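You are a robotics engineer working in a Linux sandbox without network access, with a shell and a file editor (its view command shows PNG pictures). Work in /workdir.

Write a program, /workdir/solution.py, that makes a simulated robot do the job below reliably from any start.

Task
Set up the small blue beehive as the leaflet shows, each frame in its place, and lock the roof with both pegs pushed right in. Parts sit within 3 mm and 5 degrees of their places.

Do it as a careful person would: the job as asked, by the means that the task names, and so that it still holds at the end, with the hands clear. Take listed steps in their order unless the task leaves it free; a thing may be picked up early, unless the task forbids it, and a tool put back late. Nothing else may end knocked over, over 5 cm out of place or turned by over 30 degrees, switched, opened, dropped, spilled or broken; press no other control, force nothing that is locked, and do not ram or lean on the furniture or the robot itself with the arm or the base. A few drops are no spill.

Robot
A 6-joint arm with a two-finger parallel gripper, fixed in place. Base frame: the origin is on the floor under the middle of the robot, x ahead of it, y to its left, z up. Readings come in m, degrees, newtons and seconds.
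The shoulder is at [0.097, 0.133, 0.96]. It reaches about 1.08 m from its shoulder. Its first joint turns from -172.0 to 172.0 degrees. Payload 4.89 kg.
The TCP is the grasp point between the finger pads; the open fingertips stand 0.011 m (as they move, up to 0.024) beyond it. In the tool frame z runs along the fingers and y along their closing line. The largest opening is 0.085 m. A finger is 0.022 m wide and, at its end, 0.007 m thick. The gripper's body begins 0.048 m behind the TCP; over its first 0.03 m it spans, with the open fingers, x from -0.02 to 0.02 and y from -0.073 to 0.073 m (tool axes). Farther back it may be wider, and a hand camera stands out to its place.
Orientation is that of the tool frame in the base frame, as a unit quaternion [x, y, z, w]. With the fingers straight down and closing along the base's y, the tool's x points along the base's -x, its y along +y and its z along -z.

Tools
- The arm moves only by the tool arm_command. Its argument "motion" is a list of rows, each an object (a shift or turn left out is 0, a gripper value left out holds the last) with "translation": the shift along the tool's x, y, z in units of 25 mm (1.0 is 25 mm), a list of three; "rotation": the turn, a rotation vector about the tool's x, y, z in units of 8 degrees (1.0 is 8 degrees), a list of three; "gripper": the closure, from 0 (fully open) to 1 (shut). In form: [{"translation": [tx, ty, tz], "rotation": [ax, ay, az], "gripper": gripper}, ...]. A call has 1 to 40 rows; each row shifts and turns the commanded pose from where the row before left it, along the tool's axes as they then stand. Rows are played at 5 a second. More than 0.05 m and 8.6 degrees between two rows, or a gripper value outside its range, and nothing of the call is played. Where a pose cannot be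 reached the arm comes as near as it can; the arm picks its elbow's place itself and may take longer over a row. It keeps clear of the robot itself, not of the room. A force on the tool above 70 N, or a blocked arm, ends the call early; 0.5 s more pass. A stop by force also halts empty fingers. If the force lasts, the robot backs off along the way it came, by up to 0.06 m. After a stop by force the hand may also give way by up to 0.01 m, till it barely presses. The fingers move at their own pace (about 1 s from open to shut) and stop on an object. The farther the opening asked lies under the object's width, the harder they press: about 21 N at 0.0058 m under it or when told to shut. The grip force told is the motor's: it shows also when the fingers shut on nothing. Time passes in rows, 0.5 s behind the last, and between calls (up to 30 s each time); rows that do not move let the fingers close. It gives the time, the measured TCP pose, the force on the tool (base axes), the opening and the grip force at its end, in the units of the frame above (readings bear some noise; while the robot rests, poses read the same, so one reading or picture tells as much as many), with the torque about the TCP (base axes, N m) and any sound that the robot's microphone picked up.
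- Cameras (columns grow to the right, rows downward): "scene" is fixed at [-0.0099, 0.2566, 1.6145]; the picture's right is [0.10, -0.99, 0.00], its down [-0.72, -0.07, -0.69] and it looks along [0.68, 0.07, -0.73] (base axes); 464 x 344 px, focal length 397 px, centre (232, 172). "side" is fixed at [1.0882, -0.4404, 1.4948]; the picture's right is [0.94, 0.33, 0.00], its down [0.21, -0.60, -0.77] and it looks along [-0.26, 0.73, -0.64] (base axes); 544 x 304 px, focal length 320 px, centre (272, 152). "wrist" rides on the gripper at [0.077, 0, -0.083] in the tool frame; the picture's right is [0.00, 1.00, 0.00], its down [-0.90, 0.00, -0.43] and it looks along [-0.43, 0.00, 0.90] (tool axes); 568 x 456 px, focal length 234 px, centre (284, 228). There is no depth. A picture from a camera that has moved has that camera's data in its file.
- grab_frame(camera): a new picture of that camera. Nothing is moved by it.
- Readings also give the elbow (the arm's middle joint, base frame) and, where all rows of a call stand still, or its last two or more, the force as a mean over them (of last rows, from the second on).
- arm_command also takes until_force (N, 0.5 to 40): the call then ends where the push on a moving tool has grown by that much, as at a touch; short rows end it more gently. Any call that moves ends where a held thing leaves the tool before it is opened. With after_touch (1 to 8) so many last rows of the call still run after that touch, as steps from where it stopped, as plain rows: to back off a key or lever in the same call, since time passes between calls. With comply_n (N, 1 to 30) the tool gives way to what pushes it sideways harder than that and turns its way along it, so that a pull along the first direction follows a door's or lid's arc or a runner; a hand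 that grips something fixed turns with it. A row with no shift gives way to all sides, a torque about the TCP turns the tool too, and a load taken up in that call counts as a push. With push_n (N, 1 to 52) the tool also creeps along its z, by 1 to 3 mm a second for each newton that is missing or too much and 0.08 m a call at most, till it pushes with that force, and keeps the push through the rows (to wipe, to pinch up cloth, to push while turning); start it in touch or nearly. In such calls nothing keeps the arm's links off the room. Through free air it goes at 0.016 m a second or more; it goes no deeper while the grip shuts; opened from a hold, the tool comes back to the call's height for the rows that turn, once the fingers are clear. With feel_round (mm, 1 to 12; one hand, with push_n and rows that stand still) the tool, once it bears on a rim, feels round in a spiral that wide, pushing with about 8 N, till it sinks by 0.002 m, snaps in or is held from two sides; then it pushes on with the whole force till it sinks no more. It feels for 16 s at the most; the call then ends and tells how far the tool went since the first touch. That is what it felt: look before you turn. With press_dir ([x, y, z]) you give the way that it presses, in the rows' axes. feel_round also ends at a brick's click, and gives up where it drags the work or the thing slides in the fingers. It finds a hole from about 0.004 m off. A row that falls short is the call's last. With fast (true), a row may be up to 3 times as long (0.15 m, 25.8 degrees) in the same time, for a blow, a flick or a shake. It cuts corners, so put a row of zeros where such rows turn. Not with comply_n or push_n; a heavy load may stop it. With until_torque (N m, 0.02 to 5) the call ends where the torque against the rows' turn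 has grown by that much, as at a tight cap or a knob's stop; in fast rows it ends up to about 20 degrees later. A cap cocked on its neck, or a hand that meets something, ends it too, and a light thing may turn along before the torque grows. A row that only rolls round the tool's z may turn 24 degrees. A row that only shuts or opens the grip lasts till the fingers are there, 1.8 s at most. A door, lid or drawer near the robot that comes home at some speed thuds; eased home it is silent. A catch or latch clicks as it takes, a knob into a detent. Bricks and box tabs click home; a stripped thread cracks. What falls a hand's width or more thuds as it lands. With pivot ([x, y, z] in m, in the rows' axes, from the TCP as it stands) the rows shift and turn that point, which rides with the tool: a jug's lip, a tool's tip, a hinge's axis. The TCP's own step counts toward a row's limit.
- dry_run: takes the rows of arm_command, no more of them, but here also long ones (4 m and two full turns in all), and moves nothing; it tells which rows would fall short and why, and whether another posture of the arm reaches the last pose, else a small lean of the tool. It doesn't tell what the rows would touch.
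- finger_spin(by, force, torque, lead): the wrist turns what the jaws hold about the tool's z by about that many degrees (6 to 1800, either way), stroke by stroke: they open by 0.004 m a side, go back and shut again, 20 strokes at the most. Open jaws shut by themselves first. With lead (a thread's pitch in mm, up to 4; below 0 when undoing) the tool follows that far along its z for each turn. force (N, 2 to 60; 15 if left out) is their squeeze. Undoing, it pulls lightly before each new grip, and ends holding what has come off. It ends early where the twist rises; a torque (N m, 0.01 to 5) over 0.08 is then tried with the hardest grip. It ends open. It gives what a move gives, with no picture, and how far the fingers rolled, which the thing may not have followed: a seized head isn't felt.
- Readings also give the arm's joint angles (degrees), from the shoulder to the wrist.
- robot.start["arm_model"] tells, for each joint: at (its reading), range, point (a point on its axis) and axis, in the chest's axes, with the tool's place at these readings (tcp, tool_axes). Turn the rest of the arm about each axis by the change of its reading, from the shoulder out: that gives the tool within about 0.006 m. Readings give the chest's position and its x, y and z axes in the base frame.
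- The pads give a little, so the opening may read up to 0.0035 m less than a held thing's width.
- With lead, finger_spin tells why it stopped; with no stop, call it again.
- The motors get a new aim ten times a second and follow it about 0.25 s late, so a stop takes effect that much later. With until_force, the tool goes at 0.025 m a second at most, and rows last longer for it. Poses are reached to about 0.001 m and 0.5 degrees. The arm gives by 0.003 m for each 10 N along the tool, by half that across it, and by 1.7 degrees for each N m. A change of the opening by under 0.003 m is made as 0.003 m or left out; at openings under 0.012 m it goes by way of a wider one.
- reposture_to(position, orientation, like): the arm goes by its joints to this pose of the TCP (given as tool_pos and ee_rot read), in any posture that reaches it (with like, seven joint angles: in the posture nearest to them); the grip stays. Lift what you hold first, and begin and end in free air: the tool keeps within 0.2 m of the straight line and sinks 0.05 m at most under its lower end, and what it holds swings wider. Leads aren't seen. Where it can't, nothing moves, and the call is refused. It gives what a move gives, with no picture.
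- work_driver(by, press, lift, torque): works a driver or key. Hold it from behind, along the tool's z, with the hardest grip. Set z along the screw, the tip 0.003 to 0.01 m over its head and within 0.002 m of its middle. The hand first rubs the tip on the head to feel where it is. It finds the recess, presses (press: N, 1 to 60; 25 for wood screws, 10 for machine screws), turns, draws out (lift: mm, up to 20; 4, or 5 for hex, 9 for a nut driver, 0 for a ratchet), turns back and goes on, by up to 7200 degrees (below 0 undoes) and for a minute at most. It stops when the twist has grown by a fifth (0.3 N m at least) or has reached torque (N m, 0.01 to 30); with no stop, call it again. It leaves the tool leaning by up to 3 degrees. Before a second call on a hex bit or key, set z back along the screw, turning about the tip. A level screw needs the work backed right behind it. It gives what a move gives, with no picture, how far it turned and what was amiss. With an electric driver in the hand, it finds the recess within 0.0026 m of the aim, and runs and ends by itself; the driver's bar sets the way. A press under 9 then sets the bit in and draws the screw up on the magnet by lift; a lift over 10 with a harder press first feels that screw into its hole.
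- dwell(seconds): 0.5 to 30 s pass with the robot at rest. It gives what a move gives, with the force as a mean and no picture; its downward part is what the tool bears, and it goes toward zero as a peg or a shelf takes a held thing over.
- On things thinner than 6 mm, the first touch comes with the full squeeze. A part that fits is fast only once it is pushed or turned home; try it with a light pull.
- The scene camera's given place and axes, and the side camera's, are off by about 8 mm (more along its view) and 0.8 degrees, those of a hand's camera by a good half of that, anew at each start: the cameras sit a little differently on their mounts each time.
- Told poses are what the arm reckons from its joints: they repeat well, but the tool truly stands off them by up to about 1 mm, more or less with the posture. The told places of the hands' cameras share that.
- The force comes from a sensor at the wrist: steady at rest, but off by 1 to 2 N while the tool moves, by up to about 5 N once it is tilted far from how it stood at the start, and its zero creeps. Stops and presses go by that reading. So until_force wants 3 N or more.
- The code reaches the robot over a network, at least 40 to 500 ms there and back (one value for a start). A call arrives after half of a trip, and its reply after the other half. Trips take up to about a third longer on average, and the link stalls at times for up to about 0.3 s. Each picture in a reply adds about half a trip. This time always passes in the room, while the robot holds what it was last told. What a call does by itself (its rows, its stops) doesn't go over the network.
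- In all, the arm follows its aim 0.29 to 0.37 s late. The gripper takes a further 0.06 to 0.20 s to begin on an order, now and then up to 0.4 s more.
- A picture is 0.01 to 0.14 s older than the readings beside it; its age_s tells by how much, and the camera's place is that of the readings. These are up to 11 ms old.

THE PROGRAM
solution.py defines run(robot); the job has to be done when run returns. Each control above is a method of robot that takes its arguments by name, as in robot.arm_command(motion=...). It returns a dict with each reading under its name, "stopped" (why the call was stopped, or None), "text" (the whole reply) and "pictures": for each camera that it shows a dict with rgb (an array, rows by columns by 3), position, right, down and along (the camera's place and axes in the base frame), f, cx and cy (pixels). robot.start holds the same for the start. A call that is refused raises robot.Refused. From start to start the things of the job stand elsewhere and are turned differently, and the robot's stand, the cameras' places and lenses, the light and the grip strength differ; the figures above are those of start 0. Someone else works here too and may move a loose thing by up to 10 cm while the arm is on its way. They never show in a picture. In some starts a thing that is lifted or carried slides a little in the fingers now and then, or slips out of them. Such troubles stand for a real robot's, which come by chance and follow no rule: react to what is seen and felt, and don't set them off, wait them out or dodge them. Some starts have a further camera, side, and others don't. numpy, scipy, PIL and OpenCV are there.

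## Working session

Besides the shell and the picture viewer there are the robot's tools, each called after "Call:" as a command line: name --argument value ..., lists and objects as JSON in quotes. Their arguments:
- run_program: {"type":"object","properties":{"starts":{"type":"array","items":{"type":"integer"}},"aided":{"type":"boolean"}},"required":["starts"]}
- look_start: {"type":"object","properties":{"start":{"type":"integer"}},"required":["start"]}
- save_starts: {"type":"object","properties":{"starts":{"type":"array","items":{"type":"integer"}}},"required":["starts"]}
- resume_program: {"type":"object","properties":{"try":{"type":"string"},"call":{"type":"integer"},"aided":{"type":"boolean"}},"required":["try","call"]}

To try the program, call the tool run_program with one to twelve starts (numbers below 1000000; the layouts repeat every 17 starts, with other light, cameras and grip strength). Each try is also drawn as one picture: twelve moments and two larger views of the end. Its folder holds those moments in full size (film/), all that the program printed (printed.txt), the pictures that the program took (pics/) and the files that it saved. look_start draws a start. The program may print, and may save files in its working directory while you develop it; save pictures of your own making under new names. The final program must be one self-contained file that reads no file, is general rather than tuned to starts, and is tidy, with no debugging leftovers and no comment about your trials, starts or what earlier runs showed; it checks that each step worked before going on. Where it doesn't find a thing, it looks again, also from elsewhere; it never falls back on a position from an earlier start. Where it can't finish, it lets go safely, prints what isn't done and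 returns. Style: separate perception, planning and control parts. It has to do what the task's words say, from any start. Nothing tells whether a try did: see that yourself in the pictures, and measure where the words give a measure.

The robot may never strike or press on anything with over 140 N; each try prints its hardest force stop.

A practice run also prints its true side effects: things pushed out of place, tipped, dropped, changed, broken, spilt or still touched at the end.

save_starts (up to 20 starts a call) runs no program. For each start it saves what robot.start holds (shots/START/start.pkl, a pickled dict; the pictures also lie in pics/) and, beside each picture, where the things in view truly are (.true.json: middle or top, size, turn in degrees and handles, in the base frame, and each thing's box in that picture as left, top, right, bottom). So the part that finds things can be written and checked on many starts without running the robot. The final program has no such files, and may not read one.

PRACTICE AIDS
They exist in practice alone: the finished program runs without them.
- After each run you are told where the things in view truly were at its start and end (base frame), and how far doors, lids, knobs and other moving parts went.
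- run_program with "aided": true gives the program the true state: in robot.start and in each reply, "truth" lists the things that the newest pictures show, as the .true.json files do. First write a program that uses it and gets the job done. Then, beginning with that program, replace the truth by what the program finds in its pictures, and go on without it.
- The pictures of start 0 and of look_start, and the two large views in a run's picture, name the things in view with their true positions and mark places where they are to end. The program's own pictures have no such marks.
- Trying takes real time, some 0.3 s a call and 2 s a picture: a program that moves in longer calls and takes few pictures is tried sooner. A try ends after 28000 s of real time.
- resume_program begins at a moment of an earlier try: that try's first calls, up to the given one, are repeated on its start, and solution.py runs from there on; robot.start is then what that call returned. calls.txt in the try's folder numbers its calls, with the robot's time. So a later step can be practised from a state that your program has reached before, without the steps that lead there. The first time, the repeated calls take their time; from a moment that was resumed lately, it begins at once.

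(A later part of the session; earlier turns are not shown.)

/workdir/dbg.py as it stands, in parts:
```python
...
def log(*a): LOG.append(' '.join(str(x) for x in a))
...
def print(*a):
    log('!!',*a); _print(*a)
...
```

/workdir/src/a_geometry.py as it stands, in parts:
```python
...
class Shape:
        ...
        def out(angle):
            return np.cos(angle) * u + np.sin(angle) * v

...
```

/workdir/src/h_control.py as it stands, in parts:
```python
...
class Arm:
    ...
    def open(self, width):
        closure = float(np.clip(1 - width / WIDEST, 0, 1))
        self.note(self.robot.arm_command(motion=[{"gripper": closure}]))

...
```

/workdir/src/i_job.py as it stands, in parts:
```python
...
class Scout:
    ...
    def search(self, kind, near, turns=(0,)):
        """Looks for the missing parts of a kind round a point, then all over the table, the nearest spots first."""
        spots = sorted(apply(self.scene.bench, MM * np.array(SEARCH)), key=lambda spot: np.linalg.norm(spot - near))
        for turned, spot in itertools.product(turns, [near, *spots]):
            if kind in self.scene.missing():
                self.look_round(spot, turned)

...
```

Call:
run_program --starts '[39,40,41,42,43,44,45,46,47,48,49,50]'

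```text
start 39: the program ran to its end; ended at 867 s after 372 calls; force stops 0; side effects: none; picture: runs/019_start39/film.png
truly, at the start (base frame, m): red-marked honey frame middle [0.501, 0.623, 0.806], turned -45.0 degrees; pale wax frame middle [0.599, 0.525, 0.806], turned -45.0 degrees; pale wax frame middle [0.469, 0.655, 0.806], turned -45.0 degrees; red-marked honey frame middle [0.566, 0.558, 0.806], turned -45.0 degrees; frame feeder middle [0.534, 0.59, 0.806], turned -45.0 degrees; entrance gate middle [0.819, 0.065, 0.778], turned -45.0 degrees; crown board middle [0.416, 0.433, 0.766], turned 134.0 degrees; queen cage middle [0.796, -0.023, 0.779], turned -109.0 degrees; cork bung middle [0.856, 0.109, 0.763], turned -146.0 degrees; hive roof middle [0.942, 0.25, 0.811], turned -51.0 degrees; roof peg middle [0.681, 0.221, 0.76], turned -140.0 degrees; roof peg middle [0.764, 0.145, 0.76], turned -129.0 degrees; hive body middle [0.695, 0.363, 0.81], turned -45.0 degrees; hive board middle [0.668, 0.336, 0.791], turned -45.0 degrees
truly, at the end (base frame, m): red-marked honey frame middle [0.732, 0.349, 0.819], turned -45.0 degrees; pale wax frame middle [0.682, 0.4, 0.819], turned -45.0 degrees; pale wax frame middle [0.707, 0.375, 0.819], turned -45.0 degrees; red-marked honey frame middle [0.656, 0.427, 0.819], turned -45.0 degrees; frame feeder middle [0.758, 0.325, 0.819], turned -45.0 degrees; entrance gate middle [0.657, 0.324, 0.79], turned -45.0 degrees; crown board middle [0.708, 0.374, 0.877], turned -45.0 degrees; queen cage middle [0.695, 0.387, 0.861], turned -45.0 degrees; cork bung middle [0.759, 0.324, 0.876], turned -112.0 degrees; hive roof middle [0.709, 0.376, 0.886], turned -45.0 degrees; roof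 peg middle [0.616, 0.359, 0.837], turned -45.0 degrees; roof peg middle [0.693, 0.283, 0.837], turned -45.0 degrees; hive body middle [0.696, 0.363, 0.81], turned -45.0 degrees; hive board middle [0.668, 0.336, 0.791], turned -45.0 degrees
DROP honey frame row 17 of 20
honey frame in slot 1: the honey frame slipped out
DROP honey frame row 12 of 30
honey frame in slot 4: the honey frame slipped out
DROP peg row 18 of 28
right peg in: the peg slipped out
the hive is set up and locked
real 1503s cpu 69s

start 40: the program ran to its end; ended at 1281 s after 552 calls; force stops 0; side effects: none; picture: runs/019_start40/film.png
truly, at the start (base frame, m): red-marked honey frame middle [0.431, 0.552, 0.806], turned -45.0 degrees; pale wax frame middle [0.528, 0.455, 0.806], turned -45.0 degrees; pale wax frame middle [0.398, 0.585, 0.806], turned -45.0 degrees; red-marked honey frame middle [0.496, 0.487, 0.806], turned -45.0 degrees; frame feeder middle [0.463, 0.52, 0.806], turned -45.0 degrees; entrance gate middle [0.748, -0.006, 0.778], turned -45.0 degrees; crown board middle [0.301, 0.385, 0.766], turned 135.0 degrees; queen cage middle [0.851, -0.053, 0.779], turned 77.0 degrees; cork bung middle [0.686, -0.045, 0.763], turned 93.0 degrees; hive roof middle [0.906, 0.135, 0.811], turned -168.0 degrees; roof peg middle [0.566, 0.08, 0.76], turned 94.0 degrees; roof peg middle [0.617, 0.029, 0.76], turned -122.0 degrees; hive body middle [0.625, 0.293, 0.81], turned -45.0 degrees; hive board middle [0.597, 0.265, 0.791], turned -45.0 degrees
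truly, at the end (base frame, m): red-marked honey frame middle [0.662, 0.279, 0.819], turned -45.0 degrees; pale wax frame middle [0.612, 0.33, 0.819], turned -45.0 degrees; pale wax frame middle [0.638, 0.304, 0.819], turned -45.0 degrees; red-marked honey frame middle [0.585, 0.355, 0.819], turned -45.0 degrees; frame feeder middle [0.687, 0.253, 0.819], turned -45.0 degrees; entrance gate middle [0.587, 0.254, 0.79], turned -44.0 degrees; crown board middle [0.637, 0.304, 0.877], turned -45.0 degrees; queen cage middle [0.624, 0.318, 0.861], turned 135.0 degrees; cork bung middle [0.688, 0.253, 0.876], turned 167.0 degrees; hive roof middle [0.638, 0.306, 0.886], turned -45.0 degrees; roof peg middle [0.545, 0.289, 0.837], turned -45.0 degrees; roof peg middle [0.621, 0.213, 0.837], turned -45.0 degrees; hive body middle [0.625, 0.293, 0.81], turned -45.0 degrees; hive board middle [0.597, 0.265, 0.791], turned -45.0 degrees
DROP crown board row 5 of 53
crown board on the hive: the crown board slipped out
cork in the round hole: the cork is not where it was
DROP cork row 6 of 19
cork in the round hole: the cork slipped out
DROP peg row 13 of 67
left peg in: the peg slipped out
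locking: right peg in: it does not go right in
locking: right peg in: it does not go right in
locking: right peg in: it does not go right in
locking: right peg in: it does not go right in
locking: right peg in: it does not go right in
locking: right peg in: it does not go right in
the hive is set up and locked
real 1947s cpu 85s

start 41: the program ran to its end; ended at 409 s after 196 calls; force stops 0; side effects: none; picture: runs/019_start41/film.png
truly, at the start (base frame, m): red-marked honey frame middle [0.36, 0.694, 0.806], turned -45.0 degrees; pale wax frame middle [0.457, 0.596, 0.806], turned -45.0 degrees; pale wax frame middle [0.327, 0.726, 0.806], turned -45.0 degrees; red-marked honey frame middle [0.425, 0.629, 0.806], turned -45.0 degrees; frame feeder middle [0.392, 0.661, 0.806], turned -45.0 degrees; entrance gate middle [0.677, 0.136, 0.778], turned -45.0 degrees; crown board middle [0.189, 0.609, 0.766], turned -40.0 degrees; queen cage middle [0.655, 0.052, 0.779], turned 104.0 degrees; cork bung middle [0.622, 0.12, 0.763], turned 146.0 degrees; hive roof middle [0.852, 0.302, 0.811], turned 148.0 degrees; roof peg middle [0.547, 0.236, 0.76], turned -45.0 degrees; roof peg middle [0.595, 0.225, 0.76], turned -87.0 degrees; hive body middle [0.554, 0.434, 0.81], turned -45.0 degrees; hive board middle [0.527, 0.407, 0.791], turned -45.0 degrees
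truly, at the end (base frame, m): red-marked honey frame middle [0.357, 0.702, 0.806], turned -45.0 degrees; pale wax frame middle [0.457, 0.596, 0.806], turned -45.0 degrees; pale wax frame middle [0.327, 0.726, 0.806], turned -45.0 degrees; red-marked honey frame middle [0.515, 0.498, 0.819], turned -45.0 degrees; frame feeder middle [0.392, 0.661, 0.806], turned -45.0 degrees; entrance gate middle [0.515, 0.395, 0.79], turned -46.0 degrees; crown board middle [0.189, 0.609, 0.766], turned -40.0 degrees; queen cage middle [0.655, 0.052, 0.779], turned 104.0 degrees; cork bung middle [0.622, 0.12, 0.763], turned 146.0 degrees; hive roof middle [0.852, 0.302, 0.811], turned 148.0 degrees; roof peg middle [0.547, 0.236, 0.76], turned -45.0 degrees; roof peg middle [0.595, 0.225, 0.76], turned -87.0 degrees; hive body middle [0.554, 0.435, 0.81], turned -45.0 degrees; hive board middle [0.527, 0.407, 0.791], turned -45.0 degrees
DROP gate row 3 of 24
gate in its guides: the gate slipped out
gate in its guides: the gate does not go in
DROP honey frame row 6 of 31
honey frame in slot 4: the honey frame slipped out
gave up (the arm did not get through); not done: honey frame in slot 4, wax frame in slot 2, wax frame in slot 3, feeder in slot 5, crown board on the hive, cork in the round hole, queen cage in the slot, roof on the hive, left peg in, right peg in
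real 908s cpu 39s

start 42: the program ran to its end; ended at 1314 s after 487 calls; force stops 0; side effects: none; picture: runs/019_start42/film.png
truly, at the start (base frame, m): red-marked honey frame middle [0.325, 0.588, 0.806], turned -45.0 degrees; pale wax frame middle [0.422, 0.49, 0.806], turned -45.0 degrees; pale wax frame middle [0.292, 0.62, 0.806], turned -45.0 degrees; red-marked honey frame middle [0.39, 0.523, 0.806], turned -45.0 degrees; frame feeder middle [0.357, 0.555, 0.806], turned -45.0 degrees; entrance gate middle [0.642, 0.03, 0.778], turned -45.0 degrees; crown board middle [0.233, 0.453, 0.766], turned -32.0 degrees; queen cage middle [0.591, 0.143, 0.779], turned 6.0 degrees; cork bung middle [0.58, 0.057, 0.763], turned -45.0 degrees; hive roof middle [0.8, 0.168, 0.811], turned 51.0 degrees; roof peg middle [0.465, 0.139, 0.76], turned -120.0 degrees; roof peg middle [0.532, 0.068, 0.76], turned 148.0 degrees; hive body middle [0.519, 0.328, 0.81], turned -45.0 degrees; hive board middle [0.491, 0.301, 0.791], turned -45.0 degrees
truly, at the end (base frame, m): red-marked honey frame middle [0.557, 0.313, 0.819], turned -45.0 degrees; pale wax frame middle [0.505, 0.365, 0.819], turned -45.0 degrees; pale wax frame middle [0.53, 0.339, 0.819], turned -45.0 degrees; red-marked honey frame middle [0.479, 0.39, 0.819], turned -45.0 degrees; frame feeder middle [0.582, 0.288, 0.819], turned -45.0 degrees; entrance gate middle [0.48, 0.288, 0.79], turned -45.0 degrees; crown board middle [0.532, 0.339, 0.877], turned -45.0 degrees; queen cage middle [0.52, 0.352, 0.861], turned -45.0 degrees; cork bung middle [0.582, 0.288, 0.876], turned -140.0 degrees; hive roof middle [0.532, 0.341, 0.886], turned -45.0 degrees; roof peg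 middle [0.439, 0.324, 0.837], turned -45.0 degrees; roof peg middle [0.516, 0.248, 0.837], turned -45.0 degrees; hive body middle [0.519, 0.328, 0.81], turned -45.0 degrees; hive board middle [0.491, 0.301, 0.791], turned -45.0 degrees
DROP crown board row 22 of 25
crown board on the hive: the crown board slipped out
DROP cork row 14 of 19
cork in the round hole: the cork slipped out
DROP peg row 7 of 21
right peg in: the peg slipped out
the hive is set up and locked
real 2178s cpu 244s

start 43: the program ran to its end; ended at 1141 s after 455 calls; force stops 0; side effects: none; picture: runs/019_start43/film.png
truly, at the start (base frame, m): red-marked honey frame middle [0.501, 0.694, 0.806], turned -45.0 degrees; pale wax frame middle [0.599, 0.596, 0.806], turned -45.0 degrees; pale wax frame middle [0.469, 0.726, 0.806], turned -45.0 degrees; red-marked honey frame middle [0.566, 0.629, 0.806], turned -45.0 degrees; frame feeder middle [0.534, 0.661, 0.806], turned -45.0 degrees; entrance gate middle [0.819, 0.136, 0.778], turned -45.0 degrees; crown board middle [0.414, 0.534, 0.766], turned -45.0 degrees; queen cage middle [0.867, 0.025, 0.779], turned -17.0 degrees; cork bung middle [0.748, 0.132, 0.763], turned -1.0 degrees; hive roof middle [0.991, 0.276, 0.811], turned 8.0 degrees; roof peg middle [0.663, 0.256, 0.76], turned 83.0 degrees; roof peg middle [0.757, 0.259, 0.76], turned 138.0 degrees; hive body middle [0.695, 0.434, 0.81], turned -45.0 degrees; hive board middle [0.668, 0.407, 0.791], turned -45.0 degrees
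truly, at the end (base frame, m): red-marked honey frame middle [0.733, 0.42, 0.819], turned -45.0 degrees; pale wax frame middle [0.682, 0.472, 0.819], turned -45.0 degrees; pale wax frame middle [0.708, 0.446, 0.819], turned -45.0 degrees; red-marked honey frame middle [0.655, 0.497, 0.819], turned -45.0 degrees; frame feeder middle [0.758, 0.395, 0.819], turned -45.0 degrees; entrance gate middle [0.656, 0.396, 0.79], turned 136.0 degrees; crown board middle [0.707, 0.446, 0.877], turned -45.0 degrees; queen cage middle [0.694, 0.459, 0.861], turned -45.0 degrees; cork bung middle [0.759, 0.395, 0.876], turned 45.0 degrees; hive roof middle [0.708, 0.448, 0.886], turned -45.0 degrees; roof peg middle [0.691, 0.355, 0.837], turned -45.0 degrees; roof peg middle [0.615, 0.431, 0.836], turned -46.0 degrees; hive body middle [0.696, 0.434, 0.81], turned -45.0 degrees; hive board middle [0.668, 0.407, 0.791], turned -45.0 degrees
DROP gate row 4 of 20
gate in its guides: the gate slipped out
DROP wax frame row 13 of 19
wax frame in slot 2: the wax frame slipped out
DROP peg row 16 of 42
left peg in: the peg slipped out
left peg in: the fingers met something at the peg
right peg in: the peg is not where it was
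the hive is set up and locked
real 1912s cpu 98s

start 44: the program ran to its end; ended at 1430 s after 701 calls; force stops 0; side effects: none; picture: runs/019_start44/film.png
truly, at the start (base frame, m): red-marked honey frame middle [0.289, 0.623, 0.806], turned -45.0 degrees; pale wax frame middle [0.387, 0.525, 0.806], turned -45.0 degrees; pale wax frame middle [0.257, 0.655, 0.806], turned -45.0 degrees; red-marked honey frame middle [0.354, 0.558, 0.806], turned -45.0 degrees; frame feeder middle [0.322, 0.59, 0.806], turned -45.0 degrees; entrance gate middle [0.607, 0.065, 0.778], turned -45.0 degrees; crown board middle [0.202, 0.463, 0.766], turned -45.0 degrees; queen cage middle [0.719, 0.015, 0.779], turned -131.0 degrees; cork bung middle [0.617, 0.139, 0.763], turned -95.0 degrees; hive roof middle [0.752, 0.218, 0.811], turned -62.0 degrees; roof peg middle [0.459, 0.2, 0.76], turned -137.0 degrees; roof peg middle [0.552, 0.187, 0.76], turned 144.0 degrees; hive body middle [0.483, 0.363, 0.81], turned -45.0 degrees; hive board middle [0.456, 0.336, 0.791], turned -45.0 degrees
truly, at the end (base frame, m): red-marked honey frame middle [0.52, 0.349, 0.819], turned -45.0 degrees; pale wax frame middle [0.469, 0.399, 0.819], turned -45.0 degrees; pale wax frame middle [0.496, 0.374, 0.819], turned -45.0 degrees; red-marked honey frame middle [0.444, 0.426, 0.819], turned -46.0 degrees; frame feeder middle [0.546, 0.323, 0.819], turned -45.0 degrees; entrance gate middle [0.444, 0.325, 0.79], turned -45.0 degrees; crown board middle [0.496, 0.375, 0.877], turned -45.0 degrees; queen cage middle [0.483, 0.388, 0.861], turned -45.0 degrees; cork bung middle [0.547, 0.323, 0.876], turned -48.0 degrees; hive roof middle [0.496, 0.376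, 0.886], turned -45.0 degrees; roof peg middle [0.425, 0.196, 0.76], turned -127.0 degrees; roof peg middle [0.552, 0.188, 0.76], turned 145.0 degrees; hive body middle [0.483, 0.363, 0.81], turned -45.0 degrees; hive board middle [0.456, 0.336, 0.791], turned -45.0 degrees
DROP honey frame row 13 of 31
honey frame in slot 4: the honey frame slipped out
DROP crown board row 16 of 25
crown board on the hive: the crown board slipped out
DROP peg row 11 of 31
left peg in: the peg slipped out
left peg in: the peg does not go in
left peg in: the peg does not go in
left peg in: the peg does not go in
left peg in: the peg does not go in
left peg in: the peg does not go in
left peg in: the peg is not quite where it was
left peg in: the peg does not go in
gave up (too many tries); not done: left peg in, right peg in
real 2649s cpu 132s

start 45: the program ran to its end; ended at 971 s after 410 calls; force stops 0; side effects: none; picture: runs/019_start45/film.png
truly, at the start (base frame, m): red-marked honey frame middle [0.431, 0.764, 0.806], turned -45.0 degrees; pale wax frame middle [0.528, 0.667, 0.806], turned -45.0 degrees; pale wax frame middle [0.398, 0.797, 0.806], turned -45.0 degrees; red-marked honey frame middle [0.496, 0.699, 0.806], turned -45.0 degrees; frame feeder middle [0.463, 0.732, 0.806], turned -45.0 degrees; entrance gate middle [0.748, 0.206, 0.778], turned -45.0 degrees; crown board middle [0.351, 0.634, 0.766], turned 138.0 degrees; queen cage middle [0.843, 0.059, 0.747], turned 129.0 degrees; cork bung middle [0.718, 0.141, 0.763], turned -148.0 degrees; hive roof middle [0.894, 0.361, 0.811], turned 137.0 degrees; roof peg middle [0.565, 0.332, 0.76], turned 10.0 degrees; roof peg middle [0.722, 0.362, 0.76], turned -14.0 degrees
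truly, at the end (base frame, m): red-marked honey frame middle [0.662, 0.491, 0.819], turned -45.0 degrees; pale wax frame middle [0.612, 0.542, 0.819], turned -45.0 degrees; pale wax frame middle [0.637, 0.516, 0.819], turned -45.0 degrees; red-marked honey frame middle [0.586, 0.568, 0.819], turned -45.0 degrees; frame feeder middle [0.688, 0.466, 0.819], turned -44.0 degrees; entrance gate middle [0.586, 0.465, 0.79], turned -45.0 degrees; crown board middle [0.637, 0.516, 0.877], turned -45.0 degrees; queen cage middle [0.625, 0.529, 0.861], turned 135.0 degrees; cork bung middle [0.688, 0.466, 0.876], turned -101.0 degrees; hive roof middle [0.639, 0.517, 0.886], turned -45.0 degrees; roof peg middle [0.622, 0.424, 0.837], turned -45.0 degrees; roof peg middle [0.546, 0.501, 0.837], turned -45.0 degrees; hive body middle [0.625, 0.505, 0.81], turned -45.0 degrees; hive board middle [0.598, 0.477, 0.791], turned -45.0 degrees
DROP honey frame row 6 of 30
honey frame in slot 4: the honey frame slipped out
DROP wax frame row 6 of 31
wax frame in slot 3: the wax frame slipped out
DROP peg row 9 of 16
right peg in: the peg slipped out
right peg in: the peg is not where it was
the hive is set up and locked
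real 1547s cpu 70s

start 46: the program ran to its end; ended at 1063 s after 436 calls; force stops 0; side effects: none; picture: runs/019_start46/film.png
truly, at the start (base frame, m): red-marked honey frame middle [0.289, 0.623, 0.806], turned -45.0 degrees; pale wax frame middle [0.387, 0.525, 0.806], turned -45.0 degrees; pale wax frame middle [0.257, 0.655, 0.806], turned -45.0 degrees; red-marked honey frame middle [0.354, 0.558, 0.806], turned -45.0 degrees; frame feeder middle [0.322, 0.59, 0.806], turned -45.0 degrees; entrance gate middle [0.607, 0.065, 0.778], turned -45.0 degrees; crown board middle [0.221, 0.465, 0.766], turned -35.0 degrees; queen cage middle [0.665, -0.047, 0.779], turned -96.0 degrees; cork bung middle [0.572, 0.026, 0.763], turned 115.0 degrees; hive roof middle [0.67, 0.185, 0.811], turned -55.0 degrees; roof peg middle [0.448, 0.202, 0.76], turned 34.0 degrees; roof peg middle [0.508, 0.133, 0.76], turned -45.0 degrees
truly, at the end (base frame, m): red-marked honey frame middle [0.521, 0.349, 0.819], turned -45.0 degrees; pale wax frame middle [0.47, 0.4, 0.819], turned -45.0 degrees; pale wax frame middle [0.496, 0.375, 0.819], turned -45.0 degrees; red-marked honey frame middle [0.444, 0.426, 0.819], turned -45.0 degrees; frame feeder middle [0.546, 0.324, 0.819], turned -45.0 degrees; entrance gate middle [0.444, 0.323, 0.79], turned -45.0 degrees; crown board middle [0.497, 0.375, 0.877], turned -45.0 degrees; queen cage middle [0.484, 0.387, 0.861], turned -45.0 degrees; cork bung middle [0.548, 0.323, 0.876], turned 143.0 degrees; hive roof middle [0.496, 0.377, 0.886], turned -45.0 degrees; roof peg middle [0.48, 0.283, 0.837], turned -45.0 degrees; roof peg middle [0.403, 0.36, 0.837], turned -45.0 degrees; hive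 body middle [0.483, 0.363, 0.81], turned -45.0 degrees; hive board middle [0.456, 0.336, 0.791], turned -45.0 degrees
DROP wax frame row 7 of 19
wax frame in slot 2: the wax frame slipped out
DROP wax frame row 5 of 31
wax frame in slot 3: the wax frame slipped out
DROP peg row 12 of 17
left peg in: the peg slipped out
the hive is set up and locked
real 1593s cpu 79s

start 47: the program ran to its end; ended at 647 s after 237 calls; force stops 0; side effects: none; picture: runs/019_start47/film.png
truly, at the start (base frame, m): red-marked honey frame middle [0.395, 0.658, 0.806], turned -45.0 degrees; pale wax frame middle [0.493, 0.561, 0.806], turned -45.0 degrees; pale wax frame middle [0.363, 0.691, 0.806], turned -45.0 degrees; red-marked honey frame middle [0.46, 0.593, 0.806], turned -45.0 degrees; frame feeder middle [0.428, 0.626, 0.806], turned -45.0 degrees; entrance gate middle [0.713, 0.101, 0.778], turned -45.0 degrees; crown board middle [0.247, 0.55, 0.766], turned 109.0 degrees; queen cage middle [0.559, 0.148, 0.779], turned 85.0 degrees; cork bung middle [0.689, 0.068, 0.763], turned -121.0 degrees; hive roof middle [0.85, 0.26, 0.811], turned -93.0 degrees; roof peg middle [0.52, 0.191, 0.76], turned -98.0 degrees; roof peg middle [0.627, 0.175, 0.76], turned -60.0 degrees; hive body middle [0.589, 0.399, 0.81], turned -45.0 degrees; hive board middle [0.562, 0.371, 0.791], turned -45.0 degrees
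truly, at the end (base frame, m): red-marked honey frame middle [0.627, 0.384, 0.819], turned -45.0 degrees; pale wax frame middle [0.576, 0.435, 0.819], turned -45.0 degrees; pale wax frame middle [0.601, 0.409, 0.819], turned -45.0 degrees; red-marked honey frame middle [0.55, 0.461, 0.819], turned -45.0 degrees; frame feeder middle [0.499, 0.547, 0.793], turned -136.0 degrees; entrance gate middle [0.55, 0.359, 0.79], turned -45.0 degrees; crown board middle [0.247, 0.55, 0.766], turned 109.0 degrees; queen cage middle [0.559, 0.148, 0.779], turned 85.0 degrees; cork bung middle [0.689, 0.068, 0.763], turned -121.0 degrees; hive roof middle [0.85, 0.26, 0.811], turned -93.0 degrees; roof peg middle [0.52, 0.191, 0.76], turned -98.0 degrees; roof peg middle [0.627, 0.175, 0.76], turned -60.0 degrees; hive body middle [0.589, 0.399, 0.81], turned -45.0 degrees; hive board middle [0.562, 0.371, 0.791], turned -45.0 degrees
DROP feeder row 16 of 29
feeder in slot 5: the feeder slipped out
feeder in slot 5: the hand cannot get at the feeder
feeder in slot 5: the hand cannot get at the feeder
feeder in slot 5: the hand cannot get at the feeder
feeder in slot 5: the hand cannot get at the feeder
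feeder in slot 5: the hand cannot get at the feeder
feeder in slot 5: the hand cannot get at the feeder
feeder in slot 5: the hand cannot get at the feeder
gave up (too many tries); not done: feeder in slot 5, crown board on the hive, cork in the round hole, queen cage in the slot, roof on the hive, left peg in, right peg in
real 1152s cpu 71s

start 48: the program ran to its end; ended at 1045 s after 398 calls; force stops 0; side effects: none; picture: runs/019_start48/film.png
truly, at the start (base frame, m): red-marked honey frame middle [0.466, 0.729, 0.806], turned -45.0 degrees; pale wax frame middle [0.564, 0.631, 0.806], turned -45.0 degrees; pale wax frame middle [0.433, 0.762, 0.806], turned -45.0 degrees; red-marked honey frame middle [0.531, 0.664, 0.806], turned -45.0 degrees; frame feeder middle [0.499, 0.697, 0.806], turned -45.0 degrees; entrance gate middle [0.783, 0.171, 0.778], turned -45.0 degrees; crown board middle [0.323, 0.596, 0.766], turned -50.0 degrees; queen cage middle [0.776, 0.103, 0.779], turned 174.0 degrees; cork bung middle [0.726, 0.145, 0.763], turned 168.0 degrees; hive roof middle [0.901, 0.32, 0.811], turned -133.0 degrees; roof peg middle [0.594, 0.349, 0.76], turned -7.0 degrees; roof peg middle [0.699, 0.216, 0.76], turned -140.0 degrees
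truly, at the end (base frame, m): red-marked honey frame middle [0.621, 0.531, 0.819], turned -45.0 degrees; pale wax frame middle [0.646, 0.506, 0.819], turned -45.0 degrees; pale wax frame middle [0.566, 0.635, 0.762], turned -45.0 degrees; red-marked honey frame middle [0.697, 0.456, 0.819], turned -45.0 degrees; frame feeder middle [0.497, 0.699, 0.806], turned -46.0 degrees; entrance gate middle [0.621, 0.43, 0.79], turned -44.0 degrees; crown board middle [0.323, 0.596, 0.766], turned -50.0 degrees; queen cage middle [0.776, 0.103, 0.779], turned 174.0 degrees; cork bung middle [0.726, 0.145, 0.763], turned 168.0 degrees; hive roof middle [0.901, 0.32, 0.811], turned -133.0 degrees; roof peg middle [0.594, 0.349, 0.76], turned -7.0 degrees; roof peg middle [0.699, 0.216, 0.76], turned -140.0 degrees; hive body middle [0.66, 0.469, 0.81], turned -45.0 degrees; hive board middle [0.633, 0.442, 0.791], turned -45.0 degrees
DROP honey frame row 10 of 20
honey frame in slot 1: the honey frame slipped out
honey frame in slot 1: the honey frame met something on its way
honey frame in slot 1: the honey frame met something on its way
honey frame in slot 1: the honey frame met something on its way
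honey frame in slot 1: the honey frame met something on its way
wax frame in slot 2: the wax frame is not where it was
DROP wax frame row 16 of 17
wax frame in slot 2: the wax frame slipped out
DROP wax frame row 20 of 31
wax frame in slot 3: the wax frame slipped out
wax frame in slot 3: the hand cannot get at the wax frame
wax frame in slot 3: the hand cannot get at the wax frame
wax frame in slot 3: the hand cannot get at the wax frame
wax frame in slot 3: the hand cannot get at the wax frame
wax frame in slot 3: the hand cannot get at the wax frame
wax frame in slot 3: the hand cannot get at the wax frame
wax frame in slot 3: the hand cannot get at the wax frame
gave up (too many tries); not done: wax frame in slot 3, feeder in slot 5, crown board on the hive, cork in the round hole, queen cage in the slot, roof on the hive, left peg in, right peg in
real 1756s cpu 98s

start 49: the program ran to its end; ended at 1511 s after 531 calls; force stops 0; side effects: none; picture: runs/019_start49/film.png
truly, at the start (base frame, m): red-marked honey frame middle [0.431, 0.623, 0.806], turned -45.0 degrees; pale wax frame middle [0.528, 0.525, 0.806], turned -45.0 degrees; pale wax frame middle [0.398, 0.655, 0.806], turned -45.0 degrees; red-marked honey frame middle [0.496, 0.558, 0.806], turned -45.0 degrees; frame feeder middle [0.463, 0.59, 0.806], turned -45.0 degrees; entrance gate middle [0.748, 0.065, 0.778], turned -45.0 degrees; crown board middle [0.343, 0.463, 0.766], turned -45.0 degrees; queen cage middle [0.822, 0.071, 0.779], turned 74.0 degrees; cork bung middle [0.645, 0.075, 0.763], turned -30.0 degrees; hive roof middle [0.923, 0.215, 0.811], turned -162.0 degrees; roof peg middle [0.58, 0.191, 0.76], turned 82.0 degrees; roof peg middle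 [0.693, 0.16, 0.76], turned -15.0 degrees; hive body middle [0.625, 0.363, 0.81], turned -45.0 degrees; hive board middle [0.598, 0.336, 0.791], turned -45.0 degrees
truly, at the end (base frame, m): red-marked honey frame middle [0.663, 0.349, 0.819], turned 135.0 degrees; pale wax frame middle [0.61, 0.4, 0.819], turned -45.0 degrees; pale wax frame middle [0.636, 0.375, 0.819], turned 135.0 degrees; red-marked honey frame middle [0.585, 0.426, 0.819], turned -45.0 degrees; frame feeder middle [0.687, 0.324, 0.819], turned -45.0 degrees; entrance gate middle [0.586, 0.324, 0.79], turned -45.0 degrees; crown board middle [0.638, 0.374, 0.877], turned -45.0 degrees; queen cage middle [0.625, 0.388, 0.861], turned 135.0 degrees; cork bung middle [0.689, 0.324, 0.876], turned -31.0 degrees; hive roof middle [0.639, 0.375, 0.886], turned -45.0 degrees; roof peg middle [0.546, 0.359, 0.837], turned -44.0 degrees; roof peg middle [0.622, 0.283, 0.837], turned -45.0 degrees; hive body middle [0.625, 0.363, 0.81], turned -45.0 degrees; hive board middle [0.598, 0.336, 0.791], turned -45.0 degrees
DROP honey frame row 20 of 30
honey frame in slot 4: the honey frame slipped out
honey frame in slot 4: the honey frame slipped out
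DROP wax frame row 19 of 31
wax frame in slot 3: the wax frame slipped out
wax frame in slot 3: the wax frame is not quite where it was
DROP cork row 13 of 21
cork in the round hole: the cork slipped out
the hive is set up and locked
real 2241s cpu 133s

start 50: the program ran to its end; ended at 1131 s after 438 calls; force stops 0; side effects: none; picture: runs/019_start50/film.png
truly, at the start (base frame, m): red-marked honey frame middle [0.537, 0.588, 0.806], turned -45.0 degrees; pale wax frame middle [0.634, 0.49, 0.806], turned -45.0 degrees; pale wax frame middle [0.504, 0.62, 0.806], turned -45.0 degrees; red-marked honey frame middle [0.602, 0.523, 0.806], turned -45.0 degrees; frame feeder middle [0.569, 0.555, 0.806], turned -45.0 degrees; entrance gate middle [0.854, 0.03, 0.778], turned -45.0 degrees; crown board middle [0.449, 0.428, 0.766], turned -45.0 degrees; queen cage middle [0.888, -0.103, 0.779], turned -73.0 degrees; cork bung middle [0.779, 0.027, 0.763], turned -102.0 degrees; hive roof middle [0.989, 0.147, 0.811], turned 86.0 degrees; roof peg middle [0.67, 0.19, 0.76], turned 161.0 degrees; roof peg middle [0.73, 0.064, 0.76], turned -36.0 degrees; hive body middle [0.731, 0.328, 0.81], turned -45.0 degrees
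truly, at the end (base frame, m): red-marked honey frame middle [0.768, 0.315, 0.819], turned -45.0 degrees; pale wax frame middle [0.717, 0.365, 0.819], turned -45.0 degrees; pale wax frame middle [0.743, 0.34, 0.819], turned -45.0 degrees; red-marked honey frame middle [0.692, 0.391, 0.819], turned -46.0 degrees; frame feeder middle [0.793, 0.289, 0.819], turned -45.0 degrees; entrance gate middle [0.691, 0.289, 0.79], turned -45.0 degrees; crown board middle [0.744, 0.34, 0.877], turned -45.0 degrees; queen cage middle [0.731, 0.352, 0.861], turned -45.0 degrees; cork bung middle [0.795, 0.289, 0.876], turned -57.0 degrees; hive roof middle [0.744, 0.341, 0.886], turned -45.0 degrees; roof peg middle [0.651, 0.324, 0.837], turned -45.0 degrees; roof peg middle [0.728, 0.248, 0.837], turned -45.0 degrees; hive body middle [0.731, 0.328, 0.81], turned -45.0 degrees; hive board middle [0.704, 0.301, 0.791], turned -45.0 degrees
DROP wax frame row 5 of 30
wax frame in slot 3: the wax frame slipped out
DROP crown board row 6 of 25
crown board on the hive: the crown board slipped out
DROP cork row 4 of 19
cork in the round hole: the cork slipped out
left peg in: the peg is not where it was
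the hive is set up and locked
real 1889s cpu 93s
```

```bash
cd /workdir && cat > f.sh <<'E'
#!/bin/bash
# f.sh run lines [width]
sed -n "$2p" runs/$1/log.txt | sed 's/stopped=stopped in row \([0-9]*\): the force on the tool changed by as much as was asked; the commanded pose now lies on the row.s line, as far along as the tool got.*/stop\1/; s/-0\.0 /0 /g; s/-0\.0]/0]/g; s/ 0\.0 / 0 /g;s/ 0\.0 / 0 /g;s/\[0\.0 /[0 /g' | grep -v "stop[0-9]*$" | cut -c1-${3:-170}; echo ---
E
chmod +x f.sh; n=$(grep -n "== lock" runs/019_start40/log.txt | head -1 | cut -d: -f1); ./f.sh 019_start40 $((n-16)),$((n+22)); tail -22 runs/019_start40/log.txt | grep -v stopped | cut -c1-170;  n=$(grep -n "== roof" runs/019_start44/log.txt | head -1 | cut -d: -f1); ./f.sh 019_start44 $((n+5)),$((n+75))
```

```text
   #406 feel True left=[-0.5 -1.5 -0.5 -0.2 -0.1 -0.1] F=[-0.3  0.4  0. ] M=[-0.07 -0.11 -0.03]
   track peg v[135] True d=[0.1 -0.3 0 0 0 0.1] 0.96/75
   #408 shut 16.0
   #409 feel True left=[-0.3 0.1 -0.6 0 0 0.0] F=[-0.7  0.6 -1.3] M=[-0.13 -0.22 -0.04]
   track_held peg v136 firm d=[0 0.1 0.2 0.1 0 0] 1.00/29
   track hive v[136] True d=[-0.3 -0.5 0.1 0 0 0.2] 0.93/236
   track roof v[136] True d=[0.1 0.5 -0.5 0 0 0] 0.93/82
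   track_held peg v137 firm d=[0 0 0 0 0 0.0] 0.97/29
   track hive v[137] True d=[0 -0.1 0 0 0 0] 0.95/242
   track roof v[137] True d=[0.2 0.1 -0.1 0 0 -0.3] 0.92/65
   #415 feel False left=[-6.3 -0.7 2.6 0.2 -0.1 -0.1] F=[-0.5  0.3 -1.3] M=[-0.04 -0.12 -0.03]
   track hive v[138] True d=[0 0 -0.1 0 0 0.0] 0.87/238
   track roof v[138] True d=[-0.1 -0.2 0.2 0 0 0.0] 0.72/189 0.72/189 0.72/189 0.72/189
   track_placed peg v[138] True d=[-0.7 0 0.1 -0.1 -0.2 0] 1.00/73
   let_go True off=[-0.7 -1.0 -0.9 6.9 -0.2 0]
== lock #418 t=1013
   #419 shut 0.0
   track hive v[139] True d=[0.3 0.1 0.2 0 0 -0.2] 0.94/244
   track roof v[139] True d=[-0.1 -0.6 0.2 0 0 0.7] 0.91/58
   #422 feel False left=[-2.5 -0.1 1.9 0.3 0.2 -0.1] F=[ 0.   0.4 -1.1] M=[-0.03 -0.06  0.  ]
   push True
   #424 shut 0.0
   track hive v[140] True d=[-0.5 -0.1 -0.1 0 0 0.3] 0.96/246
   track roof v[140] True d=[0.2 0.9 -0.4 0 0 -0.3] 0.84/57
   #427 feel False left=[-4.5 0.1 2.9 0.3 0.2 0] F=[-0.5  0.3 -0.8] M=[-0.05 -0.05 -0.01]
   push False
   #429 shut 0.0
   track hive v[141] True d=[0.2 0.1 0 0 0 -0.1] 0.97/248
   track roof v[141] True d=[-0.2 0.2 -0.1 0 0 0.2] 0.88/59
   #432 feel False left=[-4.9 -0.1 3.4 0.3 0.2 -0.1] F=[-0.2  0.7 -1.1] M=[-0.07 -0.08 -0.01]
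   push False
   #434 shut 0.0
   track hive v[142] True d=[0.1 -0.3 -0.1 0 0 0.0] 0.93/249
   track roof v[142] True d=[0 0.2 -0.2 0 0 0.1] 0.93/58
---
   #537 feel False left=[-3.9 0.7 2.8 -0.0 -0.1 0.3] F=[-1.3 -0.3 -0.1] M=[-0.06 -0.09 -0.02]
   push False
!! locking: right peg in: it does not go right in
== lock #538 t=1252
   #539 shut 0.0
   track hive v[163] True d=[0.2 0.2 0.1 -0.0 -0.0 -0.2] 0.94/244
   track roof v[163] True d=[0.0 -0.3 0.3 -0.0 -0.0 -0.0] 0.90/58
   #542 feel False left=[-3.6 0.9 1.9 0.2 -0.1 0.4] F=[-0.1  0.1 -0.7] M=[ 0.01 -0.06  0.01]
   push True
   #544 shut 0.0
   track hive v[164] True d=[-0.4 -0.4 0.1 -0.0 0.0 0.2] 0.96/246
   track roof v[164] True d=[-0.0 0.2 -0.1 0.0 -0.0 -0.0] 0.91/56
   #547 feel False left=[-3.6 0.6 2.3 0.0 -0.1 0.3] F=[-0.7 -0.2 -0.1] M=[-0.02 -0.06  0.  ]
   push True
   track hive v[165] True d=[0.1 0.2 -0.1 0.0 -0.0 0.0] 0.84/233
   track roof v[165] True d=[0.1 -0.2 0.0 0.0 -0.0 -0.1] 0.91/206
   track_placed peg v[165] True d=[-0.2 1.5 -0.4 7.0 9.5 1.8] 0.65/96 0.83/78 0.99/81 0.45/94 0.40/117
   track_placed peg v[165] True d=[-0.2 -0.3 1.6 7.5 -5.7 -0.9] 0.73/96 0.96/96 1.00/73 0.46/94 0.41/117
!! the hive is set up and locked
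   track roof v[94] True d=[0.1 -0.7 0 0 0 -0.1] 0.93/335
   plan roof on the hive z1.0 cost 0.1 w16 open30 at [291.9 70.2 0.4 0 -0.1 -16.8]
   track roof v[95] True d=[0 0.6 0.2 0 0 0.1] 0.90/224
   #276 feel True left=[-0.9 -0.2 -0.5 -0.1 0 0.1] F=[ 0.1 -0.1 -0.1] M=[0.03 0.03 0.02]
   track roof v[96] True d=[-0.4 -0.1 -0.4 0 0 0.0] 0.84/189
   #278 shut 16.0
   #279 feel True left=[-1.3 0 -0.3 0 0 0.0] F=[ 0.1  0.5 -4.1] M=[-0.03  0.02  0.  ]
   track_held roof v97 firm d=[1.0 0.3 0.1 0.1 -0.4 0] 0.92/170
   track hive v[97] None d=[0 0 0 0 0 0.0] 0.00/0
   #283 feel False left=[-1.5 -0.5 53.6 -0.1 0.3 -0.2] F=[ 0.2  0.7 -3.5] M=[-0.08  0.02  0.04]
   slide_in roof (0, 0, 0) FAILED
   track_held roof v98 firm d=[0.1 -0.1 0 0 0 0.0] 0.93/169
   track hive v[98] None d=[0 0 0 0 0 0.0] 0.00/0
   #288 feel False left=[-1.0 -0.4 6.2 0 0.4 -0.2] F=[ 1.   1.2 -2.2] M=[-0.22  0.05 -0.01]
   track hive v[99, 100] True d=[-0.4 0.2 -0.2 0 0 0] 0.85/231
   track_placed roof v[99, 100] True d=[-0.6 -0.1 0.2 -0.2 0 -0.2] 0.83/558 0.83/558 0.83/558 0.83/558 0.83/558
   let_go True off=[-0.6 -0.1 0.2 -0.2 0 -0.2]
== left peg in #293 t=670
   plan left peg in z1.0 cost 1.6 w16 open22 at [99.6 -148.9 7.7 0 0 -92.1]
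   track peg v[101] True d=[0.3 0.2 0 0 0 0.3] 0.65/91 0.65/91 0.65/91 0.60/92
   #298 feel True left=[-0.4 0.8 -0.3 -0.2 -0.1 -0.2] F=[ 0.9  1.  -0.4] M=[-0.17  0.11 -0.04]
   track peg v[102] True d=[-0.3 0.2 0 0 0 0.0] 0.87/76
   #300 feel True left=[-0.4 -0.2 -0.1 -0.2 -0.1 -0.2] F=[ 0.7  1.2 -0.6] M=[-0.18  0.07 -0.07]
   track peg v[103] True d=[-0.3 0 -0.1 0 0 0.3] 0.89/76
   #302 shut 16.0
   #303 feel True left=[0.2 0.1 -0.2 0 0 0.0] F=[ 0.8  1.1 -0.5] M=[-0.17  0.09 -0.09]
   #305 shut 0.0
DROP peg row 11 of 31 w 0.0
!! left peg in: the peg slipped out
   recover held=peg holds=False part [  64. -174.   55.]
   stray peg v[104, 105, 106, 107, 108] near [  64. -174.] [173. -92.   8.] tilt 0
   refit peg v[104, 105, 106, 107, 108, 109, 110, 111] True d=[0 0.1 -0.2 0 0 0.0] 0.86/927 0.85/857
== left peg in #323 t=751
   plan peg on the board z1.0 cost 0.7 w16 open30 at [172.8 -94.0 8.0 0 0 -170.7]
   track peg v[112] True d=[-0.1 0.4 -0.1 0 0 -0.5] 0.97/116
   #328 feel True left=[-1.6 0.9 0.4 -0.1 -0.1 -0.3] F=[ 0.1  0.5 -0.4] M=[-0.04  0.01  0.  ]
   track peg v[113] True d=[0 0 -0.1 0 0 0.3] 0.95/116
   #330 feel True left=[-0.4 0.7 0.5 -0.1 -0.1 -0.1] F=[ 0.   0.3 -0.5] M=[-0.04  0.01  0.  ]
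   track peg v[114] True d=[0.2 -0.1 -0.1 0 0 0.1] 0.98/116
   #332 shut 16.0
   #333 feel True left=[-0.5 0.8 0.3 0 0 0.0] F=[-0.5  0.7 -0.1] M=[-0.04 -0.09 -0.02]
   track_held peg v115 firm d=[0.2 0 0 0.1 0 -0.1] 0.90/73 0.92/74 0.66/74 0.41/75
   #337 feel False left=[1.3 0.2 22.6 0 -0.2 -0.3] F=[-0.1  0.5  0.9] M=[-0.05  0.01  0.04]
   slide_in peg (0, 0, 0) FAILED
   track_held peg v116 firm d=[0 0 0 0 0 0.0] 0.89/73 0.92/74 0.74/74 0.32/75
   #341 feel False left=[1.3 0 22.7 0 -0.2 -0.3] F=[-0.6  0.7  1.2] M=[-0.09 -0.08  0.01]
   slide_in peg (0, 0, 0) FAILED
   track_held peg v117 firm d=[0 0 0 0 0 0] 0.89/73 0.92/74 0.68/74 0.27/75
   #345 feel False left=[1.4 0 22.7 0 -0.2 -0.3] F=[-0.2  0.7  1.7] M=[-0.08 -0.01  0.02]
   slide_in peg (1, 0, 0) FAILED
   track_held peg v118 firm d=[0 0 0 0 0 0.0] 0.93/73
   #349 feel False left=[2.1 -0.1 22.8 0 -0.2 -0.3] F=[-1.1  1.4  1. ] M=[-0.18 -0.12  0.03]
   slide_in peg (-1, 0, 0) FAILED
   track_held peg v119 firm d=[0 0 0 0 0 0] 0.93/73
   #353 feel False left=[2.3 -0.3 22.7 0 -0.2 -0.3] F=[-1.3 -0.3  1.2] M=[ 0.03 -0.17 -0.01]
   slide_in peg (0, 1, 0) FAILED
   track_held peg v120 firm d=[0 0 0 0 0 0] 0.93/73
   #357 feel False left=[1.9 0.2 22.6 0 -0.2 -0.3] F=[-0.4  0.5  0.8] M=[-0.03 -0.02  0.01]
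   slide_in peg (0, -1, 0) FAILED
   track_held peg v121 firm d=[0 0 0 0 0 0.0] 0.90/73 0.92/74 0.58/77 0.28/74
   #361 feel False left=[2.1 0 22.8 0 -0.1 -0.2] F=[-0.5  0.5  0.5] M=[-0.05 -0.07  0.02]
   slide_in peg (0, 0, 1) FAILED
---
```

```bash
cd /workdir && sed -n 95,211p src/d1_find.py; head -2 runs/019_start44/log.txt | cut -c1-900
```

```text
class Face:
    """The top face by which a resting part is found: points on its outline, and points that have known colours.

    `rest` is the part's pose over the ground, `centre` the middle of the face (mm, in the part's frame), and the
    outline repeats after a turn by `period`. Edges along and across count apart, so that stripes do not match.
    """

    def __init__(self, shape, rest, centre, period, tags=None, **colours):
        middle = apply(rest, MM * np.array(centre, float))
        self.height, self.period = middle[2], period
        self.to_part = pose(-middle) @ rest
        self.colours = {colour: MM * np.array([(x, y, 0) for x, y in spots]) for colour, spots in colours.items()}
        points = apply(self.to_part, shape.points)
        normals = np.cross(shape.tangents @ rest[:3, :3].T, Z)
        on_face = ((np.abs(points[:, 2]) < 4 * MM) & (np.linalg.norm(normals, axis=1) > 0.95)
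                   & (shape.kinds == Shape.CONVEX) & np.isin(shape.point_tags, tags or shape.tags))
        self.radius = np.linalg.norm(points[on_face], axis=1).max()
        self.sides = []
        for across in (False, True):
            chosen = np.flatnonzero(on_face & ((np.abs(normals[:, 0]) > np.abs(normals[:, 1])) == across))
            chosen = chosen[np.linspace(0, len(chosen) - 1, min(len(chosen), 20)).astype(int)]
            self.sides.append((points[chosen] * (1, 1, 0), normals[chosen]))


def resting(shape, rotation):
    """The pose of a part that lies on the ground, turned this way."""
    return shift(z=-apply(rotation, shape.corners)[:, 2].min()) @ rotation


def lattice(xs, ys):
    return list(itertools.product(xs, ys))


HIVE, BOARD, RACK, HOLDER = hive_shape(), board_shape(), rack_shape(), holder_shape()
SHAPES = {"roof": roof_shape(), "crown board": crown_shape(), "feeder": frame_shape("feeder"),
          "honey frame": frame_shape("honey"), "wax frame": frame_shape("wax"), "gate": gate_shape(),
          "queen cage": cage_shape(), "cork": cork_shape(), "peg": peg_shape()}
COUNTS = dict.fromkeys(SHAPES, 1) | {"honey frame": 2, "wax frame": 2, "peg": 2}
BODY_COLOURS = {"feeder": "green", "gate": "yellow", "queen cage": "pink", "roof": "grey", "peg": "brown"}


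def top_faces(kind):
    """The faces that a part of this kind shows from above as it stands or lies."""
    shape, upright, racked = SHAPES[kind], np.eye(4), shift(z=97 * MM)
    face = functools.partial(Face, shape)
    if kind == "roof":
        return [face(upright, (0, 0, 118), 180, ["handle"], brown=lattice((-40, -20, 0, 20, 40), (0,)),
                     grey=lattice((-60, 0, 60), (-35, 35)))]
    if kind == "crown board":
        return [face(upright, (0, 0, 11), 360, dark=[(-18, -9), (-18, 9), (69, 0), (75, 0)])]
    if kind == "feeder":
        return [face(racked, (0, 0, 0), 180, green=lattice((-9, 9), (-50, 0, 50)))]
    if kind == "honey frame":
        return [face(racked, (0, 0, 0), 180, red=lattice((-3, 3), (-28, 0, 28)))]
    if kind == "wax frame":
        return [face(racked, (0, 0, 0), 180, wood=lattice((-4, 4), (-52, -25, 0, 25, 52)))]
    if kind == "gate":
        return [face(upright, (0, 0, 52), 180, yellow=lattice((-18, -6, 6, 18), (0,)))]
    if kind == "queen cage":
        return [face(upright, (0, 0, 54), 180, pink=lattice((-4, 4), (-12, 0, 12))),
                face(resting(shape, turn(Y, 86)), (-5, 0, 27), 180, pink=lattice((-23, 0, 23), (-12, 12)))]
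    if kind == "cork":
        return [face(upright, (0, 0, 23), 1, ["head"], wood=lattice((-6, 6), (-6, 6)))]
    return [face(shift(z=8 * MM), (0, -12, 8), 180, ["head"], brown=lattice((-4, 4), (-8, 0, 8)))]


def tumbled_faces(kind):
    """Further faces of the small parts, whose edges are too short or round to find them by once they have tumbled."""
    shape = SHAPES[kind]
    if kind == "cork":
        return [Face(shape, resting(shape, turn(X, 180)), (0, 0, 0), 1, ["stub"], wood=lattice((-4, 4), (-4, 4))),
                Face(cork_section(), resting(shape, turn(X, 90)), (0, 0, 14), 360, wood=lattice((-5, 0, 5), (-5, 0, 8)))]
    if kind == "peg":
        return [Face(shape, resting(shape, turn(X, 90)), (0, 0, 0), 90, ["head"], brown=lattice((-6, 6), (-6, 6)))]
    return []


def nearest_views(views, point, count):
    """The views that show a point best."""
    showing = [view for view in views if view.sees(point[None])[0]]
    return sorted(showing, key=lambda view: np.linalg.norm(view.eye - point))[:count]


def overlaps(shape, at, bodies, depth=1.5 * MM):
    """Whether a part at this pose would stand inside one of the bodies."""
    inside = room_at(apply(at, shape.surface), bodies) < -depth
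    return inside.mean() > 0.03 or any(solids is shape.solids and np.linalg.norm(
        apply(place, shape.middle) - apply(at, shape.middle)) < 12 * MM for solids, place in bodies)


def borne(point, bodies):
    """Whether something lies right under a point."""
    return room_at([point - 3 * MM * Z], bodies)[0] < 0


def find(shape, faces, views, area, size, levels, bodies, count):
    """Poses of up to `count` parts that rest on one of the levels of an area with one of these faces up."""
    matches = []
    for face, level in itertools.product(faces, levels):
        chart = Chart(views, area @ shift(z=level + face.height), size, 1.5 * MM)
        for score, at in chart.matches(face, count + 4):
            top = at @ inverse(face.to_part)
            if score > 0.26 and borne(top[:3, 3] - face.height * Z, bodies) and not overlaps(shape, at, bodies):
                matches.append((score, top, face))
    fits = []
    for score, top, face in sorted(matches, key=lambda match: -match[0])[:count + 3]:
        near = nearest_views(views, top[:3, 3], 4)
        for angle in (0, 180)[:2 if face.period == 180 else 1] if near else ():
            found = settle(shape, near, top @ turn(Z, angle) @ face.to_part, 3, 6, bodies=bodies, tries=1)
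            if found.good(max(0.45, 0.85 - score), 50):
                fits.append((score + found.support * found.count / (found.count + 30), found.at))
    poses = []
    for _, at in sorted(fits, key=lambda pair: -pair[0]):
        if len(poses) < count and not overlaps(shape, at, [(shape.solids, other) for other in poses]):
            poses.append(at)
    return poses
   found [('roof', '[292.0 70.9 0.5 0.0 -0.1 -16.7]'), ('crown board', '[-270.1 -145.0 -0.5 -0.0 -0.0 -0.1]'), ('feeder', '[-275.0 30.2 97.1 -0.0 0.0 0.0]'), ('honey frame', '[-229.0 30.0 97.0 -0.0 -0.0 0.0]'), ('honey frame', '[-321.0 30.0 97.4 -0.0 -0.0 0.0]'), ('wax frame', '[-183.0 29.9 96.9 -0.0 -0.0 -0.1]'), ('wax frame', '[-366.8 30.0 97.4 -0.0 0.0 0.1]'), ('gate', '[297.9 -140.4 0.1 0.0 -0.0 -0.2]'), ('queen cage', '[412.8 -96.4 0.3 -0.0 -0.0 93.8]'), ('cork', '[252.8 -80.1 0.1 -0.0 -0.0 -2.9]'), ('peg', '[99.6 -148.9 7.7 -0.0 -0.0 -92.1]'), ('peg', '[172.8 -94.0 8.0 0.0 -0.0 -170.7]'), ('rack', '[-275.1 29.9 0.4 -0.0 0.0 0.0]'), ('holder', '[298.8 -140.2 0.0 0.0 -0.0 0.1]')] missing []
== gate in its guides #32 t=64
```

```bash
cd /workdir && python - <<'E'
import glob,re,numpy as np
for d in sorted(glob.glob('runs/01[5789]_start*/log.txt')):
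    L=open(d).read().split('\n'); out=[]
    for i,l in enumerate(L):
        if l.strip().startswith('push'):
            for j in range(i-1,i-4,-1):
                m=re.search(r'feel \w+ left=\[(\S+) (\S+) (\S+)',L[j])
                if m: x,y,z=map(float,m.groups()); out.append('%.1f'%(-x*np.cos(np.radians(25))+z*np.sin(np.radians(25))-3)); break
    if out: print(d[5:16],*out[:8],end=' | ')
E
```

```text
017_start27 -0.0 -0.6 | 018_start20 0.9 0.8 | 018_start29 0.9 0.9 | 018_start31 -0.8 0.3 | 018_start32 0.0 1.2 | 018_start33 0.9 0.5 | 018_start34 0.7 0.1 | 018_start35 -1.6 1.5 | 018_start36 0.7 0.6 | 018_start37 1.4 -0.2 | 018_start38 0.2 -1.0 | 019_start39 -0.2 0.3 | 019_start40 0.1 2.3 2.9 2.7 0.9 1.9 2.3 2.1 | 019_start42 1.5 1.5 1.1 | 019_start43 3.4 1.0 1.5 | 019_start45 0.7 1.2 | 019_start46 1.4 1.8 1.3 | 019_start49 -1.3 0.2 | 019_start50 -0.1 0.0 | 
```

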